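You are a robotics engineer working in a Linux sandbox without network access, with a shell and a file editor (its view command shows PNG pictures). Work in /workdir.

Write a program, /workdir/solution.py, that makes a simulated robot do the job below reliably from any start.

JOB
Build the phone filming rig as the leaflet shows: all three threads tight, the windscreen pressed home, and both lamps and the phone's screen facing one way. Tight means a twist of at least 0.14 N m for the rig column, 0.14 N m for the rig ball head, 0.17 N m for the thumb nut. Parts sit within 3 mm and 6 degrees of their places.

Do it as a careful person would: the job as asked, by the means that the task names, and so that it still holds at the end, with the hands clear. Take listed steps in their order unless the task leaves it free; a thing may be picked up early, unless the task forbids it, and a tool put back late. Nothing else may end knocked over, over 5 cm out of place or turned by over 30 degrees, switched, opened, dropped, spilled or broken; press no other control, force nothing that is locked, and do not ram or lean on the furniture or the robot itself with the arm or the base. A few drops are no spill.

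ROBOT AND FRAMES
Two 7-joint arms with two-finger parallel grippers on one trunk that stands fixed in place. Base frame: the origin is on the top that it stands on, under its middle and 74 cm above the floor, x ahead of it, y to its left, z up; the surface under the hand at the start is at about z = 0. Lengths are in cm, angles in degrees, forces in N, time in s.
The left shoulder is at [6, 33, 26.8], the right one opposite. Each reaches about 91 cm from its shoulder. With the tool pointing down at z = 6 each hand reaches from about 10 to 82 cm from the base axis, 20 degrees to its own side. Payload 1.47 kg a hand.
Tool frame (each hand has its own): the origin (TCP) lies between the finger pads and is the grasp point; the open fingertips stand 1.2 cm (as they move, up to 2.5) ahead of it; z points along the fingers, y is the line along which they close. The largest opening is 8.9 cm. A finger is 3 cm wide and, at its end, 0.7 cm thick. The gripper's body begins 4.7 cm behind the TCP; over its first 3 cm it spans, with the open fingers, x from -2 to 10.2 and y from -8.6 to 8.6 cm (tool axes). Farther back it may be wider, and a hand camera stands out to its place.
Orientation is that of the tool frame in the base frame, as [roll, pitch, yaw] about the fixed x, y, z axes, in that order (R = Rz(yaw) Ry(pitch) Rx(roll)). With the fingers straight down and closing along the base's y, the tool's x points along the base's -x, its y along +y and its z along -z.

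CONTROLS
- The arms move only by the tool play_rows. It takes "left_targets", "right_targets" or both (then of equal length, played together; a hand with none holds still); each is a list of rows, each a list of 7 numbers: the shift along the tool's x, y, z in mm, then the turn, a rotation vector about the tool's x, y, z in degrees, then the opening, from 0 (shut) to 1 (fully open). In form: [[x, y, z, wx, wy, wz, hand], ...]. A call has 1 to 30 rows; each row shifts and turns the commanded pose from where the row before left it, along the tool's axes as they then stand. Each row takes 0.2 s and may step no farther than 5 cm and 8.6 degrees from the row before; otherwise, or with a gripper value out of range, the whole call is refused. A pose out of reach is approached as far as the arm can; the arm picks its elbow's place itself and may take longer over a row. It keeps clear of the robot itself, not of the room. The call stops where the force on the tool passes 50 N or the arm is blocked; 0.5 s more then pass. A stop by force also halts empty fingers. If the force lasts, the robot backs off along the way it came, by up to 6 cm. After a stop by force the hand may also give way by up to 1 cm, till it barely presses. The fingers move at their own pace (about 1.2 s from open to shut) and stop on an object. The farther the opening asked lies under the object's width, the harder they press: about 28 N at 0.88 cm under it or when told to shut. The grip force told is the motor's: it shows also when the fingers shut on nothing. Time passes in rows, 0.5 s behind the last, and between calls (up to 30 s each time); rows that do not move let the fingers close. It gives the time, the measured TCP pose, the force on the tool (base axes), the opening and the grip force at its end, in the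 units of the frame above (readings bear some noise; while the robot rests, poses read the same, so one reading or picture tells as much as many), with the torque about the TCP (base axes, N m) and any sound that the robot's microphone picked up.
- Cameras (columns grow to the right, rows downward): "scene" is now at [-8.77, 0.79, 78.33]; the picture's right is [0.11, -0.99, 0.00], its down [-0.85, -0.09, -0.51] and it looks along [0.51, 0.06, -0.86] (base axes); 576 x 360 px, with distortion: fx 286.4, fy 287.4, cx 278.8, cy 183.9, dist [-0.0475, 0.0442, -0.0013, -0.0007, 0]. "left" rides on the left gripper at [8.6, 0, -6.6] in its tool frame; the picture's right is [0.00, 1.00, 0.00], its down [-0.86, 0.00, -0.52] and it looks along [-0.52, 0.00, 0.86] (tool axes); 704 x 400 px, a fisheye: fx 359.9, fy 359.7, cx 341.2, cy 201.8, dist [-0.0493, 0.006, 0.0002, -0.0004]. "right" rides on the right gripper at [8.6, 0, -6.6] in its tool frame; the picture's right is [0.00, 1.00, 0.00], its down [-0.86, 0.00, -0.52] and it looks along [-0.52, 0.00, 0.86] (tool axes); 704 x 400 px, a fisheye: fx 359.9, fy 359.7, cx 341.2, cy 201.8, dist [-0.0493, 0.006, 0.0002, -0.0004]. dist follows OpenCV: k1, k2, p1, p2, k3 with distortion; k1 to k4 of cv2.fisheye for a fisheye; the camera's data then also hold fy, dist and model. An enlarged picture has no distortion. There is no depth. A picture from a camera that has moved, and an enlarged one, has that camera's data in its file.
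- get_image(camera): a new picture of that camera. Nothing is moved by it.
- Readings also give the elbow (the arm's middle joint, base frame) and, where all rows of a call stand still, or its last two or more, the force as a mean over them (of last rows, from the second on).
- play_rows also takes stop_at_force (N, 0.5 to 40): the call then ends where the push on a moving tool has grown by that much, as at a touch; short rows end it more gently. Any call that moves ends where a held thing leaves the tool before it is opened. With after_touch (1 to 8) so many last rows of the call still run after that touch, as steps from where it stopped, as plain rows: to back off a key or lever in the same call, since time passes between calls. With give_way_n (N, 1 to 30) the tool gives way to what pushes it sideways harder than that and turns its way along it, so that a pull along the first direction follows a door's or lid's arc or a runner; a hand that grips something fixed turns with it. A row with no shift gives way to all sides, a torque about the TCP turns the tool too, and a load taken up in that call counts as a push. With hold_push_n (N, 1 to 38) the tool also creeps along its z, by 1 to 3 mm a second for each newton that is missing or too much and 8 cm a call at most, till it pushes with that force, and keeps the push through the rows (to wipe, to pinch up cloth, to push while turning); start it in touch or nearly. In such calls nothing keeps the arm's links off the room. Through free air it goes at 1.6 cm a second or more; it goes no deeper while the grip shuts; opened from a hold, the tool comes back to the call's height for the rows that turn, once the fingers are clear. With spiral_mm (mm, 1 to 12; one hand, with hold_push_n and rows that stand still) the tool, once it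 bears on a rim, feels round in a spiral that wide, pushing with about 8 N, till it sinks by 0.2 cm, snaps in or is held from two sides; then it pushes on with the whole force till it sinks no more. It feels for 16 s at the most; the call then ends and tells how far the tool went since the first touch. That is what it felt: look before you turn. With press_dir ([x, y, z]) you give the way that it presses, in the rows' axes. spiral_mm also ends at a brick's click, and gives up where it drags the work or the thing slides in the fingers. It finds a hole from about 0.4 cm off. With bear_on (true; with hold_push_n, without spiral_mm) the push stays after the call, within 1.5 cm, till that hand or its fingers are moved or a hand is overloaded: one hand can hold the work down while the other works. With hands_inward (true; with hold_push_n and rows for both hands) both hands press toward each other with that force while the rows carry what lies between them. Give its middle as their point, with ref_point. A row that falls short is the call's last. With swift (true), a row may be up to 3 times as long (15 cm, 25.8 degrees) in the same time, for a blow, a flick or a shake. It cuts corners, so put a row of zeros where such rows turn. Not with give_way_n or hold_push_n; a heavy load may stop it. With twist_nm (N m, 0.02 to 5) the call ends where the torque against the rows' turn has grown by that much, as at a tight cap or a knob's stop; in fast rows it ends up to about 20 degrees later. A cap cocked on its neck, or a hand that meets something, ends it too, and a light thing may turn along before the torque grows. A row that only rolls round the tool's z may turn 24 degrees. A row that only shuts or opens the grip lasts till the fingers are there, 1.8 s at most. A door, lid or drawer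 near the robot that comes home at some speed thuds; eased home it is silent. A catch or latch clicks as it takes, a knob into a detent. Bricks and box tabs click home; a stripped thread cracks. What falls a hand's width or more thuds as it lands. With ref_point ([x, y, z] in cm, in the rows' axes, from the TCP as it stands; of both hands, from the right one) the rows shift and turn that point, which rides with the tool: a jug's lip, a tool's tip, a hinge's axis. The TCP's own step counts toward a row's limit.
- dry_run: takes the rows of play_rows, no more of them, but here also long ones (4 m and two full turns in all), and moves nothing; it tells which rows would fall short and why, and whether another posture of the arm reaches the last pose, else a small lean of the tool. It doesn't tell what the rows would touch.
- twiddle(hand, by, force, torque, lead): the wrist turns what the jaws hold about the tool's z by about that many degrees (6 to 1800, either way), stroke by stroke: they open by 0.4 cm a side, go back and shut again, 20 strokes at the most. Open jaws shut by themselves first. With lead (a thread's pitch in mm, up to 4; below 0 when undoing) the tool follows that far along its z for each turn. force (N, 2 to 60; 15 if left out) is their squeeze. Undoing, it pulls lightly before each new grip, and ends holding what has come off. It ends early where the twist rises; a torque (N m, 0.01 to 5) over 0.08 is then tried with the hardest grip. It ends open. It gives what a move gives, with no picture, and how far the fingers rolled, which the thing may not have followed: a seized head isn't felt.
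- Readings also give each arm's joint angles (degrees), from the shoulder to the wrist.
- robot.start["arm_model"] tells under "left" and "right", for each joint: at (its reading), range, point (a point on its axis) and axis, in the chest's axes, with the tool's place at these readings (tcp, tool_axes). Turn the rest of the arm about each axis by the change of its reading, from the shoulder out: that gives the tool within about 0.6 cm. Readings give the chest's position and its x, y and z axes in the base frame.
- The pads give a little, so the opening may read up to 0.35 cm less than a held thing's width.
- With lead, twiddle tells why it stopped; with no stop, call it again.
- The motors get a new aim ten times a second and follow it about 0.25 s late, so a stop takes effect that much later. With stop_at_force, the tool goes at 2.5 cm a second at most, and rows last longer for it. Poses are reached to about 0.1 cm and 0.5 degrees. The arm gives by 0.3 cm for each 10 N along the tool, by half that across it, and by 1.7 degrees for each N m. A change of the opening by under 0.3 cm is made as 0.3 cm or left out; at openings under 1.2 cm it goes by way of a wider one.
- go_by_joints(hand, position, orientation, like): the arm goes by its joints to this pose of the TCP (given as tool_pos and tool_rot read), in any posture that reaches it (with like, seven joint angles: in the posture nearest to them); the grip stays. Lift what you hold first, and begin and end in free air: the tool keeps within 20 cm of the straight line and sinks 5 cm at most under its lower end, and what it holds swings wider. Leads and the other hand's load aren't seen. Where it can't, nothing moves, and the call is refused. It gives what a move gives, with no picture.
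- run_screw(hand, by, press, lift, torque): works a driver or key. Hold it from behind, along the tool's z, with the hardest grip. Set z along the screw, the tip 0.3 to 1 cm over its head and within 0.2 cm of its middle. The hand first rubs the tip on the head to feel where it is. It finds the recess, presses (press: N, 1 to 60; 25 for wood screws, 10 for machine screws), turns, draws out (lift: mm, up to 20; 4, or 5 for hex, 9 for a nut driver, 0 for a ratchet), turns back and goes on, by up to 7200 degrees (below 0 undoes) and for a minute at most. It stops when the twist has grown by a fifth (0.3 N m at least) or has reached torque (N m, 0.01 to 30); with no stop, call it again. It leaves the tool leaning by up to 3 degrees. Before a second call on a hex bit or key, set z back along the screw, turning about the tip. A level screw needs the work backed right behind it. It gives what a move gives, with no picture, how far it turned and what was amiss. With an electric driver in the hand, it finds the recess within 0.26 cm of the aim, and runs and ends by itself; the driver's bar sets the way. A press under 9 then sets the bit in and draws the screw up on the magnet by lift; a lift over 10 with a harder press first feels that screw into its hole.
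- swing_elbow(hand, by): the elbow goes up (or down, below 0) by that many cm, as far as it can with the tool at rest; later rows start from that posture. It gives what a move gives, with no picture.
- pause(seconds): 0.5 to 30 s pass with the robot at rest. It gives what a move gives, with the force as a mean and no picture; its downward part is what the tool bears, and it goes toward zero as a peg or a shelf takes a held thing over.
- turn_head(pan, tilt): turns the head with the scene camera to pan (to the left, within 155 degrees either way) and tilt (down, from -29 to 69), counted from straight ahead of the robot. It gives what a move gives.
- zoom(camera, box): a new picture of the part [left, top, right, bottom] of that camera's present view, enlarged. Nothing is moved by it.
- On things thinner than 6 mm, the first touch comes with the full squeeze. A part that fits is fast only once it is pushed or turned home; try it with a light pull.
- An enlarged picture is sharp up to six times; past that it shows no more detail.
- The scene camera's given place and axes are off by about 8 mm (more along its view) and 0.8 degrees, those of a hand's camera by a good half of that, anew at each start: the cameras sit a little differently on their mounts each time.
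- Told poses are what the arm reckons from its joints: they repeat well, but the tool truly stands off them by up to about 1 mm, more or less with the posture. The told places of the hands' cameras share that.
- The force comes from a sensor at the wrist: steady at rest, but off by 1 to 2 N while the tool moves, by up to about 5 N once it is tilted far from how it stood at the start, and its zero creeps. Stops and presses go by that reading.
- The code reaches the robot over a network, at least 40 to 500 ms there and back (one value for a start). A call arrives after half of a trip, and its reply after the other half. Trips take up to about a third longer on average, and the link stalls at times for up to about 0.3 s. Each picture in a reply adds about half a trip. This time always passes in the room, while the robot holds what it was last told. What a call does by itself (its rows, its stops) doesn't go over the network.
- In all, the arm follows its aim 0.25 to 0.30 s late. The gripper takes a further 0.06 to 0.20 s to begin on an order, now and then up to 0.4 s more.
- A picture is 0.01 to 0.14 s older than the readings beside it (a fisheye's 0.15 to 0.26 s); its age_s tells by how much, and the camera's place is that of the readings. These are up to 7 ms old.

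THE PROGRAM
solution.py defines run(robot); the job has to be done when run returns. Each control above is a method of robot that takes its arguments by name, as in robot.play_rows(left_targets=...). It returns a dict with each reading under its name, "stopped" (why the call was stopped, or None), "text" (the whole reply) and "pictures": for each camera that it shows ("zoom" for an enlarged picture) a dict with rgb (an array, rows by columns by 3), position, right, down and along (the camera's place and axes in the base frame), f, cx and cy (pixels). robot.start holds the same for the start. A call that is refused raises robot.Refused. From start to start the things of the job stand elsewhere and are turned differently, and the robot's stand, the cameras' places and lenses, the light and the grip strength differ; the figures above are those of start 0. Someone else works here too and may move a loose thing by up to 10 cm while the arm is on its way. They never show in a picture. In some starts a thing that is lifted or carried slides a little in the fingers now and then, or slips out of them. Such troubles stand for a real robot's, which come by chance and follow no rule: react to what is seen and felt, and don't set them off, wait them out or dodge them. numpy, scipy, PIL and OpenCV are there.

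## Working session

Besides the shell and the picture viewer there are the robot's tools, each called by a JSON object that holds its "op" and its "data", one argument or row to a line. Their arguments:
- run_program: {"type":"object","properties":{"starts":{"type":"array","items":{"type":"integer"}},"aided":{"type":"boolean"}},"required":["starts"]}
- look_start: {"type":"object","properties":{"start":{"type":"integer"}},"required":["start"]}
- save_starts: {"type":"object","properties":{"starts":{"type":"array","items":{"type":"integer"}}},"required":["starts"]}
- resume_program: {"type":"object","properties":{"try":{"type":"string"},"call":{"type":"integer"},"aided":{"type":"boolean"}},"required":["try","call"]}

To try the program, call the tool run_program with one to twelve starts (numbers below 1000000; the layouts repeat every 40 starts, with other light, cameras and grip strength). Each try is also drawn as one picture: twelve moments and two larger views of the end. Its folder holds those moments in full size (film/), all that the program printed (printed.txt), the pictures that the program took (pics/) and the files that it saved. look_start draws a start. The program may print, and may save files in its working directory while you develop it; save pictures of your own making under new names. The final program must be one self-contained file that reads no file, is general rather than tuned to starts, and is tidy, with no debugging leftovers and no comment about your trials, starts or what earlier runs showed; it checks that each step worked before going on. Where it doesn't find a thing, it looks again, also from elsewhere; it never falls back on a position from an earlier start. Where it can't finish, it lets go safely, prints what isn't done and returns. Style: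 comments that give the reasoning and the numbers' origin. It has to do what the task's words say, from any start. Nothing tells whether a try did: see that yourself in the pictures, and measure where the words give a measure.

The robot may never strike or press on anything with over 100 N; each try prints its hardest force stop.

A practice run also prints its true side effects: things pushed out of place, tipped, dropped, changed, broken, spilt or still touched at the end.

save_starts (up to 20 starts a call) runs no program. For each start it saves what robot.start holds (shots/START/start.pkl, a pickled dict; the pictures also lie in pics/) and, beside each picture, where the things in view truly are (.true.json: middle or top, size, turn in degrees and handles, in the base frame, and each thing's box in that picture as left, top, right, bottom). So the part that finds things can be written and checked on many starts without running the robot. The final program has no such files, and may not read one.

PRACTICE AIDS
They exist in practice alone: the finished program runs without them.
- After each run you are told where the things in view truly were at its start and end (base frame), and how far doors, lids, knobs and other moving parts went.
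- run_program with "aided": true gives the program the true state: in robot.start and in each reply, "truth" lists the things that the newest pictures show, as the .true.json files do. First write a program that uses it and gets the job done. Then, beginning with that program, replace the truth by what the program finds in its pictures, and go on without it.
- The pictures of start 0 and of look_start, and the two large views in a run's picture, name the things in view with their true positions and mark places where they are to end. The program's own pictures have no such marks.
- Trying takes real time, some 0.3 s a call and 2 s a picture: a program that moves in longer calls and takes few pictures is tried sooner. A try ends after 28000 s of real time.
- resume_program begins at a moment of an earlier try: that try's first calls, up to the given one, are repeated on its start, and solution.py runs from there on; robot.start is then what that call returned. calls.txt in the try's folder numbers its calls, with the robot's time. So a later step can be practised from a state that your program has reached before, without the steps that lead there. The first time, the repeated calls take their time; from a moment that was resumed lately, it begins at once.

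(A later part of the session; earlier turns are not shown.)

```bash
cd /workdir && awk -F'[][ ]' '$2>=226 && $2<=270' runs/024_start57/log.txt | cut -c1-200 | grep -v REFUSED; echo; awk -F'[][ ]' '$2>=88 && $2<=135' runs/024_start55/log.txt | cut -c1-200| grep -v REFUSED; sed -n '240,252p' runs/024_start57/calls.txt
```

```text
[229 462] measure column 1 q0.87 n167 [ 0.08 -0.02 0.08 -0.34 -0.75 -0.13] 0.87
[229 462] checkpoint ball head
[229 462] SHIFT ball head right 1.78 [36. 15.]
[234 470] measure ball head 1 q0.94 n292 [-0.12 -0.09 -0.01 -0.25 0.18 -0.9 ] 0.94
[238 475] measure ball head 2 q0.89 n487 [ 0.03 -0.02 0.05 -0.42 0.05 0.17] 0.85
[238 475] measure ball head 2 q0.29 n468 [-0.27 1.6 -0.07 -1.05 -0.1 1.07] 0.29
[242 481] width 3.95 27.90 [ 0.4 -1. -0.2]
[244 482] hold ball head q0.94 n128 [ 0.03 0.01 -0.04 0.12 -0.38 0.4 ] None 3.95
[247 491] PRINT Fitting the ball head: the robot refuses every way.
[251 498] hold ball head q0.96 n129 [ 0.77 -0.01 0.77 -0.22 6.71 -0.46] -0.05 4.00
[255 506] put down [-0.03 -0.02 0. ] [ 1.1 -0.9 -0.5]
[259 511] measure ball head 1 q0.89 n196 [-0.06 -0.05 -0.01 -0.19 -0.01 0.68] 0.89
[259 511] SHIFT ball head left 1.92 [36. 15.]
[267 529] measure ball head 1 q0.94 n287 [ 0.1 -0.03 -0.05 0.48 0.23 0.13] 0.94

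[91 158] measure column 1 q0.98 n254 [-0.07 -0.17 0.18 -0.23 0.11 -0.07] 0.98
[95 164] measure column 2 q0.96 n442 [ 0. -0.01 0.01 -0.01 0.08 0.06] 0.93
[99 170] width 2.40 27.90 [ 0. -0.7 0. ]
[101 171] hold column q1.00 n131 [ 0.06 -0.01 0. -0.04 0.11 -0.1 ] None 2.40
[106 182] PRINT Fitting the column: the robot refuses every way.
[110 189] hold column q0.97 n129 [ 0.02 -0. -0.02 -0.01 0. -0.05] -0.04 2.40
[114 198] put down [-0.02 -0.05 -0.03] [ 0.2 -0.3 0.3]
[118 202] measure column 1 q0.95 n192 [-0.09 -0.04 -0.02 -0.01 0.04 -0.27] 0.95
[118 202] SHIFT column right 3.24 [ 51.5 -34. ]
[123 210] measure column 1 q0.98 n233 [ 0.01 -0.03 0.04 -0.21 -0.06 0.06] 0.98
[127 217] measure column 2 q0.89 n488 [-0. 0.04 -0.03 0. -0.12 -0.05] 0.81
[127 217] measure column 2 q0.63 n451 [-0.12 -0.16 -0. 0.21 -0.55 -0.26] 0.56
[131 222] width 2.40 28.10 [-0.2 -0.6 -0.1]
[133 224] hold column q0.91 n176 [-0.02 -0.02 -0.03 -0.03 -0.45 0.11] None 2.40
240 477.0 s dry_run
241 479.5 s play_rows
242 481.0 s play_rows
243 482.2 s pause
244 482.4 s zoom
245 484.8 s play_rows
246 488.9 s go_by_joints
247 490.6 s go_by_joints
248 493.4 s play_rows
249 497.0 s go_by_joints
250 498.2 s pause
251 498.4 s zoom
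252 498.7 s dry_run
```

```bash
cd /workdir && ls && wc -l src/*
```

```text
dev
pics
runs
shots
solution.py
src
start0
    92 src/00_head.py
   100 src/10_shape.py
    61 src/15_parts.py
   244 src/20_fit.py
   463 src/30_arm.py
   189 src/35_find.py
    34 src/40_calib.py
   153 src/45_grips.py
   156 src/48_survey.py
   154 src/50_plan.py
   156 src/60_handle.py
   205 src/65_mount.py
   156 src/70_job.py
  2163 total
```

```bash
cd /workdir && cat src/00_head.py src/30_arm.py
```

```text
"""Builds the phone filming rig of the leaflet.

Every part has a small solid model.  The hand cameras are calibrated on the rig's base, the parts are
found by matching the models' outlines, and each part is measured again just before it is gripped,
in the fingers above its place, and once it has been let go.  Lengths are in cm, angles in degrees.
"""
import collections
import contextlib
import functools
import itertools
import math

import cv2
import numpy as np
from scipy.optimize import least_squares
from scipy.spatial import ConvexHull
from scipy.spatial.transform import Rotation

UP = np.array([0.0, 0.0, 1.0])


# ---------------------------------------------------------------- poses, as 4 x 4 matrices

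def pose(p=(0, 0, 0), R=None):
    T = np.eye(4)
    T[:3, 3] = p
    if R is not None:
        T[:3, :3] = R
    return T


def shift(x=0.0, y=0.0, z=0.0):
    return pose((x, y, z))


def turn(axis, degrees):
    """A turn about 'x', 'y', 'z' or a vector."""
    a = np.eye(3)["xyz".index(axis)] if isinstance(axis, str) else unit(axis)
    return pose(R=Rotation.from_rotvec(a * degrees, degrees=True).as_matrix())


def inv(T):
    return pose(-T[:3, :3].T @ T[:3, 3], T[:3, :3].T)


def apply(T, points):
    return np.asarray(points, float) @ T[:3, :3].T + T[:3, 3]


def unit(v):
    v = np.asarray(v, float)
    return v / np.maximum(np.linalg.norm(v, axis=-1, keepdims=True), 1e-12)


def twist_pose(v):
    """The pose for a shift and a rotation vector (radians)."""
    return pose(v[:3], Rotation.from_rotvec(v[3:]).as_matrix())


def pose_twist(T):
    return np.concatenate([T[:3, 3], Rotation.from_matrix(T[:3, :3]).as_rotvec()])


def apart(A, B):
    """Distance and angle between two poses."""
    v = pose_twist(inv(A) @ B)
    return np.linalg.norm(v[:3]), math.degrees(np.linalg.norm(v[3:]))


def lean(T):
    """Angle between a pose's z axis and the vertical."""
    return math.degrees(math.acos(np.clip(T[2, 2], -1, 1)))


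def heading(v):
    return math.degrees(math.atan2(v[1], v[0]))


def wrap(degrees, period=360.0):
    return (degrees + period / 2) % period - period / 2


def upright(T):
    """The pose turned the shortest way, about its origin, till its z axis is vertical."""
    axis = np.cross(T[:3, 2], UP)
    if np.linalg.norm(axis) < 1e-9:
        axis = T[:3, 0]
    return pose(T[:3, 3], turn(axis, lean(T))[:3, :3] @ T[:3, :3])


# Fingers down and closing along y, with the hand's camera on the +x side.
DOWN = turn("x", 180)


# ---------------------------------------------------------------- the arms

FULL_WIDTH = 8.9
ROW_UNITS = np.repeat([10, 180 / np.pi], 3)  # rows are in mm and degrees
PARKED = np.radians([-50, -40, 0, 110, 0, 70, 0])
CAMERA = pose((8.65, 0, -6.62), turn("y", -31.15)[:3, :3] @ turn("z", 90)[:3, :3])  # in the tool's frame
# The post that carries the head, as balls (x, y, z, radius): foot, bracket and pole.
POST = np.array([[0, 0, 3, 6], [0, 0, 10, 7]] + [[-1, 0, z, 3.5] for z in range(18, 84, 6)], float)
ARM_TO_ARM = 5.5  # the robot refuses to bring one arm nearer than this to the other


class Trouble(Exception):
    """A step did not work out.  It may be tried again, after a look round the point `where`."""

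    def __init__(self, what, where=None):
        super().__init__(what)
        self.where = where


class NoWay(Trouble):
    """The arm can't get to a pose."""


def fingertip(width):
    """How far the fingertips stand ahead of the TCP: they swing on links 5.47 cm long."""
    return math.sqrt(5.47 ** 2 - (3.5 - (FULL_WIDTH - width) / 2) ** 2) - 3.0


def gripper_boxes(width):
    """The gripper as boxes (low and high corner) in the tool's frame.  The first four are the fingers."""
    tip, y = fingertip(width), width / 2
    finger = [[(-1.6, y, tip - 4), (1.6, y + 0.7, tip)], [(-1.6, y, tip - 4.2), (1.6, y + 1.35, tip - 0.9)],
              [(-1.4, y, tip - 6), (1.4, y + 2.2, tip - 3.8)], [(-0.7, y, -8.6), (0.7, 0.4 * width + 5.2, -3.2)]]
    sides = [b for lo, hi in finger for b in ([lo, hi], [(lo[0], -hi[1], lo[2]), (hi[0], -lo[1], hi[2])])]
    body = [[(-2.7, -5.1, -9), (2.9, 5.1, -4.6)], [(-3.8, -5.3, -18), (3.8, 5.3, -9)],
            [(-5.7, -2, -12), (-3, 2, -8.2)], [(7.2, -1.4, -10), (11, 1.4, -6.4)], [(3, -0.6, -13), (8, 0.6, -8.5)]]
    return np.array(sides + body, float)


def gripper_body(T, width):
    """The fingers, a little enlarged, for what they hide in a picture."""
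    grown = gripper_boxes(width)[:9] + [[-0.08] * 3, [0.08] * 3]
    return Body(Shape(*[("gripper", box(*b.T)) for b in grown]), T)


def box_distance(points, boxes):
    """Signed distances, points by boxes."""
    d = np.maximum(boxes[:, 0] - points[:, None], points[:, None] - boxes[:, 1])
    return np.linalg.norm(np.maximum(d, 0), axis=2) + np.minimum(d.max(2), 0)


def box_floor(T, boxes):
    """The height of each box's lowest corner."""
    return T[2, 3] + np.minimum(boxes[:, 0] * T[2, :3], boxes[:, 1] * T[2, :3]).sum(1)


class Arm:
    """One arm's kinematics, from the model that the robot tells.  Joint angles are in radians here."""

    def __init__(self, start, side):
        model, chest = start["arm_model"][side], pose(start["chest position"], np.array(start["chest axes"]).T)
        self.zero, (self.low, self.high) = np.radians(model["at"]), np.radians(model["range"]).T
        self.points, self.axes = apply(chest, model["point"]), unit(model["axis"]) @ chest[:3, :3].T
        self.tool = chest @ pose(model["tcp"], Rotation.from_matrix(np.array(model["tool_axes"]).T).as_matrix())
        self.cross = np.array([np.cross(np.eye(3), a) for a in self.axes])
        self.shoulder = self.points[0]
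        # The room round the arm's foot that the robot keeps the hands out of, as balls (x, y, z, radius).
        self.foot = np.array([[1.5, 0, 0, 7], [1.5, 0, 5.2, 7], [1.5, 0, 10.5, 5.7], [0, 0, 16, 6]]) + [*self.shoulder[:2], 0, 0]
        self.roll_sense = np.sign(self.axes[6] @ self.tool[:3, 2])  # the last joint's, about the tool's z

    def forward(self, q):
        """For rows of joint angles: the tool's poses, and a point on and the direction of each axis."""
        R, t = np.tile(np.eye(3), (len(q), 1, 1)), np.zeros((len(q), 3))
        points, axes = np.empty((2, len(q), 7, 3))
        for j, K in enumerate(self.cross):
            points[:, j], axes[:, j] = R @ self.points[j] + t, R @ self.axes[j]
            d = (q[:, j] - self.zero[j])[:, None, None]
            R = R @ (np.eye(3) + np.sin(d) * K + (1 - np.cos(d)) * (K @ K))
            t = points[:, j] - R @ self.points[j]
        T = np.tile(np.eye(4), (len(q), 1, 1))
        T[:, :3, :3], T[:, :3, 3] = R, t
        return T @ self.tool, points, axes

    def descend(self, goals, q, steps=30):
        """Damped least squares from these postures, with the elbow drawn upward; also which arrived."""
        low, high = self.low + 0.08, self.high - 0.08
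        low[3] = 0.5  # not quite stretched
        for i in range(steps):
            T, points, axes = self.forward(q)
            error = np.hstack([(goals[:, :3, 3] - T[:, :3, 3]) / 30,
                               Rotation.from_matrix(goals[:, :3, :3] @ T[:, :3, :3].transpose(0, 2, 1)).as_rotvec()])
            J = np.concatenate([np.cross(axes, T[:, None, :3, 3] - points) / 30, axes], 2).transpose(0, 2, 1)
            pull = -q * [0, 0, 0.3, 0, 0.03, 0, 0] * (i < steps - 6)
            solved = np.linalg.solve(J @ J.transpose(0, 2, 1) + 1e-3 * np.eye(6), error[..., None] - J @ pull[..., None])
            d = (J.transpose(0, 2, 1) @ solved)[..., 0] + pull
            q = np.clip(q + d * np.minimum(1, 0.5 / abs(d).max(1, keepdims=True).clip(1e-9)), low, high)
        return q, np.linalg.norm(error, axis=1) < 2e-3

    def strain(self, q):
        """Grows as a posture nears a joint's limit, a stretched or folded arm, or a hanging elbow."""
        room = np.minimum(q - self.low, self.high - q)
        return ((np.maximum(0.6 - room, 0) ** 2).sum(-1) * 6 + 3 * np.maximum(0.9 - q[..., 3], 0) ** 2
                + abs(q[..., 2]) + 0.15 * abs(q[..., 4]) + 0.05 * abs(q[..., 6]))

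    def solve(self, goals, near=None):
        """The best posture for each pose, and its strain (inf where the pose is out of reach)."""
        goals = np.array(goals)
        wrists = [(0, 70)] if (goals[:, 2, 2] < -0.9).all() else [(0, 70), (80, 60), (-80, 60), (0, -10)]
        seeds = np.radians([[0, -10, 0, 100, a, b, c] for a, b in wrists for c in (-120, 0, 120)])
        q = np.tile(seeds, (len(goals), 1, 1))
        to_wrist = goals[:, :3, 3] - 22 * goals[:, :3, 2] - self.shoulder
        q[..., 0] = (np.arctan2(to_wrist[:, 1], to_wrist[:, 0]) * self.axes[0, 2])[:, None]
        q, arrived = self.descend(np.repeat(goals, len(seeds), 0), q.reshape(-1, 7))
        cost = np.where(arrived, self.strain(q), np.inf)
        if near is not None:
            cost = cost + 0.1 * abs(q - near).max(1)
        best = cost.reshape(len(goals), -1).argmin(1) + len(seeds) * np.arange(len(goals))
        return q[best], cost[best]

    def balls(self, q):
        """The arm as balls (x, y, z, radius): 1 for the shoulder, 4 upper arm, 5 forearm, 3 wrist."""
        T, points, axes = (a[0] for a in self.forward(q[None]))
        shoulder, elbow, wrist = points[1], points[3], points[5]
        flange = T[:3, 3] - 19 * T[:3, 2]
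        bend = wrist + axes[4] * ((elbow - wrist) @ axes[4])  # the forearm is cranked at the elbow
        return np.array([[*shoulder, 8]] + [[*(shoulder + (elbow - shoulder) * s), 7.5] for s in (0.25, 0.5, 0.75, 1)]
                        + [[*(bend + (wrist - bend) * s), r] for s, r in ((0, 7), (0.25, 6), (0.5, 5.5), (0.75, 6), (1, 6.5))]
                        + [[*flange, 4.5], [*(flange - 6 * T[:3, 2]), 5], [*((flange + wrist) / 2), 5]])


def ball_gap(a, b):
    return (np.linalg.norm(a[:, None, :3] - b[:, :3], axis=2) - a[:, None, 3] - b[:, 3]).min()


def ball_box_gap(balls, T, boxes):
    return (box_distance(apply(inv(T), balls[:, :3]), boxes).min(1) - balls[:, 3]).min()


class Room:
    """What an arm has to keep clear of: points on the things, balls for the rest of the robot, and a floor."""

    def __init__(self, arm, bodies, balls, floor):
        self.clouds = [(b.middle(), b.shape.radius, b.cloud()) for b in bodies]
        self.arm, self.balls, self.floor = arm, balls, floor

    def near(self, centre, radius):
        found = [c for m, r, c in self.clouds if np.linalg.norm(m - centre) < r + radius]
        points = np.concatenate(found) if found else np.empty((0, 3))
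        return points[((points - centre) ** 2).sum(1) < radius ** 2]

    def box_gap(self, T, boxes, limit=5.0):
        """Least distance from boxes in the frame T to the things and the robot, up to a limit."""
        lo, hi = boxes[:, 0].min(0), boxes[:, 1].max(0)
        back = inv(T)
        points = apply(back, self.near(apply(T, (lo + hi) / 2), np.linalg.norm(hi - lo) / 2 + limit))
        points = points[((points > lo - limit) & (points < hi + limit)).all(1)]
        gap = ball_box_gap(np.concatenate([self.balls, self.arm.foot]), T, boxes)
        return min(limit, gap, box_distance(points, boxes).min() if len(points) else limit)

    def hand_gap(self, T, width):
        """The gripper's clearance.  Only the fingers may come close to the table."""
        boxes = gripper_boxes(width)
        return min(self.box_gap(T, boxes), box_floor(T, boxes[4:]).min())

    def load_gap(self, body):
        return self.box_gap(body.T, np.array([[c.min(0), c.max(0)] for c in body.shape.corners]))

    def arm_gap(self, q, T, width):
        """The arm's clearance from the things, the table, the rest of the robot and itself."""
        balls = self.arm.balls(q)
        gap = min(ball_gap(balls[1:], self.balls), ball_gap(balls[8:], np.concatenate([self.arm.foot, balls[:2]])) + 1,
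                  ball_box_gap(balls[:5], T, gripper_boxes(width)), (balls[:, 2] - balls[:, 3]).min())
        for *centre, radius in balls[1:]:
            points = self.near(np.array(centre), radius + 5)
            if len(points):
                gap = min(gap, np.linalg.norm(points - centre, axis=1).min() - radius)
        return gap


class Router:
    """Finds a hand's way from one posture to another, as legs that are straight in joint space."""

    SWEEP = np.array([70, 70, 50, 60, 35, 35, 18])  # how many cm the hand moves at most for a radian of each joint

    def __init__(self, hand):
        self.hand, self.arm, self.room = hand, hand.arm, hand.room()
        self.refused = []  # the legs that the robot would not go
        self.end_gaps, self.checked = {}, {}

    def leg_is_free(self, a, b, margin):
        """Whether a leg keeps a margin, or as much of it as the route's ends allow."""
        if any(np.allclose(leg, (a, b), atol=0.02) for leg in self.refused):
            return False
        key = frozenset((a.tobytes(), b.tobytes())), margin
        if key not in self.checked:
            n = int(abs(b - a) @ self.SWEEP / min(margin + 1, 4)) + 2
            first, last = (self.end_gaps.get(q.tobytes(), np.inf) - 0.3 for q in (a, b))
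            self.checked[key] = all(self.hand.gap_at(self.room, a + (b - a) * i / n)
                                    >= min(margin, first + 0.3 * i, last + 0.3 * (n - i))
                                    for i in np.random.default_rng(0).permutation(n + 1))
        return self.checked[key]

    def is_free(self, route, margin=0.7):
        return all(self.leg_is_free(a, b, margin) for a, b in itertools.pairwise(route))

    def ways_out(self, q):
        """Ways from a posture into the open: upward or back along the tool, and on to a tucked one."""
        T = self.arm.forward(q[None])[0][0]
        aside = [shift(z=z - T[2, 3]) @ T for z in (24, 31, 38, 46) if z > T[2, 3] + 3] + [T @ shift(z=-8)]
        found, arrived = self.arm.descend(np.array(aside), np.tile(q, (len(aside), 1)))
        tucked = np.array([q[0], -0.7, 0, 1.7, 0, 0.85, q[6]])  # tool down, close in and about 50 cm up
        return [[q], [q, tucked]] + [[q, via] + more for via in found[arrived] for more in ([], [tucked])]

    def find(self, start, goal):
        self.end_gaps = {q.tobytes(): self.hand.gap_at(self.room, q) for q in (start, goal)}
        ways = self.ways_out(start), self.ways_out(goal)
        routes = sorted((out + back[::-1] for out, back in itertools.product(*ways)),
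                        key=lambda r: sum(0.8 + abs(b - a).max() for a, b in itertools.pairwise(r)))
        for margin, route in itertools.product((3.0, 1.5, 0.7), routes):
            if self.is_free(route, margin):
                return route
        route = self.grow([[way for way in side if self.is_free(way)] for side in ways])
        for i in range(len(route) - 2, 0, -1):  # cuts the corners that it can
            if self.is_free([route[i - 1], route[i + 1]], 1.5):
                del route[i]
        return route

    def grow(self, ways):
        """For tight places: adds random steps to the ways from both ends till two of them can be joined."""
        rng = np.random.default_rng(len(self.refused))
        for i in range(1500):
            mine, theirs = ways[i % 2], ways[1 - i % 2]
            way = mine[rng.integers(len(mine))]
            T = self.arm.forward(way[-1][None])[0][0]
            aim = shift(*rng.normal([3, 0, 3], 6)) @ T @ twist_pose(rng.normal(0, [0, 0, 0, 0.2, 0.2, 0.6]))
            (q,), _ = self.arm.descend(aim[None], way[-1][None], 6)
            if self.hand.gap_at(self.room, q) > 0.7 and self.is_free([way[-1], q]):
                mine.append(way + [q])
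                nearest = min(theirs, key=lambda w: abs(w[-1] - q) @ self.SWEEP)
                route = (mine[-1] + nearest[::-1])[::-1 if i % 2 else 1]
                if self.is_free(route):
                    return route
        raise NoWay("there is no free way for the arm")


class Hand:
    """One arm with its gripper and camera."""

    def __init__(self, job, side):
        self.job, self.side, self.arm = job, side, Arm(job.robot.start, side)
        self.opening = 1.0
        self.held = None  # the part in the fingers
        self.hold = None  # its pose in the tool's frame
        self.grip = self.origin = None  # how and where it was taken
        self.depth_error = None  # what the camera gets wrong about its distance
        self.table_colour = None
        self.mount = np.eye(4)  # how the camera truly sits against its told pose
        self.lens = job.robot.start["pictures"][side]
        # The tool's pose is followed row by row and renewed with each picture, since a picture's
        # told pose is steadier than the readings.  `bias` is what the readings differ from it by.
        self.bias = np.zeros(3)
        self.T = self.told()

    def reading(self, name):
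        return self.job.readings[f"{self.side}_{name}"]

    def told(self):
        return pose(self.bias + self.reading("tool_pos"),
                    Rotation.from_euler("xyz", self.reading("tool_rot"), degrees=True).as_matrix())

    @property
    def q(self):
        return np.radians(self.reading("joint angles"))

    @property
    def width(self):
        return self.reading("width")

    @property
    def force(self):
        return np.array(self.reading("ft_force"))

    def room(self, without=(), planning=False):
        """All that this hand has to avoid.  A plan counts on the other arm being parked by then."""
        other = self.job.other(self)
        q = PARKED if planning else other.q
        T = other.arm.forward(q[None])[0][0]
        hand = [[*apply(T, p), r] for p, r in (((0, 0, -2), 7), ((0, 0, -9), 11))]
        bodies = [b for b in self.job.bodies() if b is not self.held and b not in without]
        balls = np.concatenate([other.arm.balls(q), hand]) + [0, 0, 0, ARM_TO_ARM]
        return Room(self.arm, bodies, np.concatenate([POST, other.arm.foot, balls]), self.job.floor)

    def command(self, name, expected=None, **arguments):
        """Calls a control that moves the tool, and keeps track of the tool and its load."""
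        reply = self.job.call(name, **arguments)
        self.T = self.told()
        if expected is not None and not reply["stopped"]:
            distance, angle = apart(self.T, expected)
            if distance < 0.25 and angle < 0.6:
                self.T = expected
        if self.held:
            self.held.T = self.T @ self.hold
            if reply["stopped"]:
                self.rest()  # lets the fingers close, should they be empty now
            if not self.grip.holds(self.width):
                part, self.held = self.held, None
                part.lost = True
                raise Trouble(f"the {part.name} slipped out of the fingers", part.middle())
        return reply

    # -- straight moves

    def play(self, rows, **options):
        """Plays rows, thirty to a call, and gives the last reply."""
        for i in range(0, len(rows), 30):
            chunk, expected = np.array(rows[i:i + 30], float), self.T
            for row in chunk:
                expected = expected @ twist_pose(row / ROW_UNITS)
            options[self.side + "_targets"] = [row + [self.opening] for row in chunk.tolist()]
            reply = self.command("play_rows", None if "hold_push_n" in options else expected, **options)
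            if reply["stopped"]:
                break
        return reply

    def rows_to(self, goal, step):
        """Rows of at most `step` cm along a straight line, with a gentle beginning and end."""
        distance, angle = apart(self.T, goal)
        n = max(1, math.ceil(max(distance / step, angle / 7.0)))
        shares = np.ones(n) if n < 3 or step < 1 else np.concatenate([[0.35, 0.7], np.ones(n - 2), [0.65, 0.3]])
        whole = pose_twist(inv(self.T) @ goal)
        poses = [twist_pose(whole * s) for s in np.concatenate([[0], np.cumsum(shares) / shares.sum()])]
        return [pose_twist(inv(a) @ b) * ROW_UNITS for a, b in zip(poses, poses[1:])]

    def slide(self, goal, step=2.0, **options):
        """Moves straight to a pose; whether it went all the way."""
        return not self.play(self.rows_to(goal, step), **options)["stopped"]

    def go(self, goal, step=2.0):
        if not self.slide(goal, step):
            raise Trouble("the arm was stopped on its way")

    def approach(self, goal, step, force):
        """Feels its way straight to a pose, if the robot says that it can; whether nothing was in the way."""
        row = [*pose_twist(inv(self.T) @ goal) * ROW_UNITS, self.opening]
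        if "fall short" in self.job.call("dry_run", **{self.side + "_targets": [row]})["text"]:
            raise NoWay("the arm can't go straight on")
        return self.slide(goal, step, stop_at_force=force)

    def set_width(self, width):
        self.opening = float(np.clip(width / FULL_WIDTH, 0, 1))
        self.play(np.zeros((1, 6)))

    def rest(self, seconds=0.5):
        """Waits, and gives the mean force."""
        self.job.call("pause", seconds=seconds)
        return self.force

    # -- long moves

    def gap_at(self, room, q, T=None):
        T = self.arm.forward(q[None])[0][0] if T is None else T
        width = max(self.width, self.opening * FULL_WIDTH)
        gaps = [room.hand_gap(T, width), room.arm_gap(q, T, width), T[2, 3] - 3 - room.floor]
        if self.held:
            load = Body(self.held.shape, T @ self.hold)
            gaps += [room.load_gap(load), apply(load.T, load.shape.all_corners)[:, 2].min()]
        return min(gaps)

    def travel(self, goal, like=None):
        """Goes to a pose by the joints, around whatever is in the way, if possible in a posture like the one given."""
        (q,), (arrived,) = ([None], [False]) if like is None else self.arm.descend(goal[None], like[None], 12)
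        if not arrived:
            (q,), (strain,) = self.arm.solve([goal], self.q)
            if not np.isfinite(strain):
                raise NoWay("a pose is out of reach")
        router = Router(self)
        if self.gap_at(router.room, q) < 0.3:
            raise NoWay("a pose is too close to something")
        for _ in range(4):
            route = router.find(self.q, q)
            for a, b in itertools.pairwise(route):
                if not self._leg(a, b, goal if b is route[-1] else None):
                    router.refused += [(a, b), (self.q, b)]
                    break
            else:
                return
        raise NoWay("the robot refuses every way")

    def go_to_first(self, poses):
        """Travels to the first of these poses that can be reached with room to spare; whether there was one."""
        room = self.room()
        for T, q, strain in zip(poses, *self.arm.solve(poses, self.q)):
            if strain < 4 and self.gap_at(room, q) > 1.5:
                try:
                    self.travel(T, q)
                    return True
                except NoWay:
                    pass
        return False

    def _leg(self, a, b, goal):
        """One straight way in joint space, in pieces short enough that the robot takes no other."""
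        n = int(abs((b - a) / [1.2, 1.2, 1.2, 1.4, 1.4, 1.4, 7]).max()) + 1
        for i in range(1, n + 1):
            q = a + (b - a) * i / n
            T = goal if i == n and goal is not None else self.arm.forward(q[None])[0][0]
            try:
                reply = self.command("go_by_joints", hand=self.side, position=(T[:3, 3] - self.bias).tolist(),
                                     orientation=Rotation.from_matrix(T[:3, :3]).as_euler("xyz", degrees=True).tolist(),
                                     like=np.degrees(q).tolist())
            except self.job.robot.Refused:
                return False
            if reply["stopped"]:
                raise Trouble("the arm was stopped on its way: " + reply["stopped"])
        return True

    def park(self):
        """Draws the arm in, high and turned to its own side, out of the other's way."""
        if abs(self.q - PARKED)[:6].max() > 0.2:
            q = np.append(PARKED[:6], np.clip(self.q[6], -1.5, 1.5))
            self.travel(self.arm.forward(q[None])[0][0], q)

    # -- pictures

    def look(self, points, margin=1.0):
        """An enlarged picture that takes in these points and `margin` cm around them."""
        c = apply(inv(self.T @ CAMERA @ self.mount), np.atleast_2d(points))
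        angle = np.arctan2(np.hypot(c[:, 0], c[:, 1]), c[:, 2])
        bent = angle * (1 + self.lens["dist"][0] * angle ** 2)  # the fisheye's leading term
        uv = unit(c[:, :2]) * bent[:, None] * self.lens["f"] + [self.lens["cx"], self.lens["cy"]]
        pad = margin * self.lens["f"] / np.linalg.norm(c, axis=1).min()
        return self.zoom((uv.min(0) + uv.max(0)) / 2, (uv.max(0) - uv.min(0)).max() / 2 + pad)

    def zoom(self, centre, half):
        """The enlarged picture is always a square, also where the box has to be cut to fit the view."""
        size = np.array(self.lens["rgb"].shape[1::-1], float)
        half = float(np.clip(half, size[0] / 12, 0.38 * size[0]))
        centre = np.clip(centre, [half, 20], size - [half, 20])
        reach = np.array([half, min(half, centre[1], size[1] - centre[1])])
        self.rest()  # the picture is up to a quarter of a second old
        picture = self.job.call("zoom", camera=self.side, box=np.concatenate([centre - reach, centre + reach]).tolist())
        view = View(picture["pictures"]["zoom"], self.mount)
        self.T = view.told @ inv(CAMERA)
        self.bias += 0.3 * (self.T - self.told())[:3, 3]
        if self.held:
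            self.held.T = self.T @ self.hold
        view.gripper = gripper_body(self.T, self.width)
        return view

    def look_down(self, eyes):
        """A wide picture straight down from the first of these places that the camera can reach, or None.

        Comes with the robot's balls, which hide some of the table in it.
        """
        self.job.other(self).park()
        poses = [pose(eye) @ turn("z", heading(eye - self.arm.shoulder) + swing - 90) @ DOWN @ inv(CAMERA)
                 for eye in np.array(eyes, float) for swing in (0, 60, -60)]
        if not self.go_to_first(poses):
            return None
        view = self.zoom([self.lens["cx"], self.lens["cy"]], 250)
        return view, np.concatenate([POST] + [b for hand in self.job.hands for b in (hand.arm.foot, hand.arm.balls(hand.q)[:10])])
```

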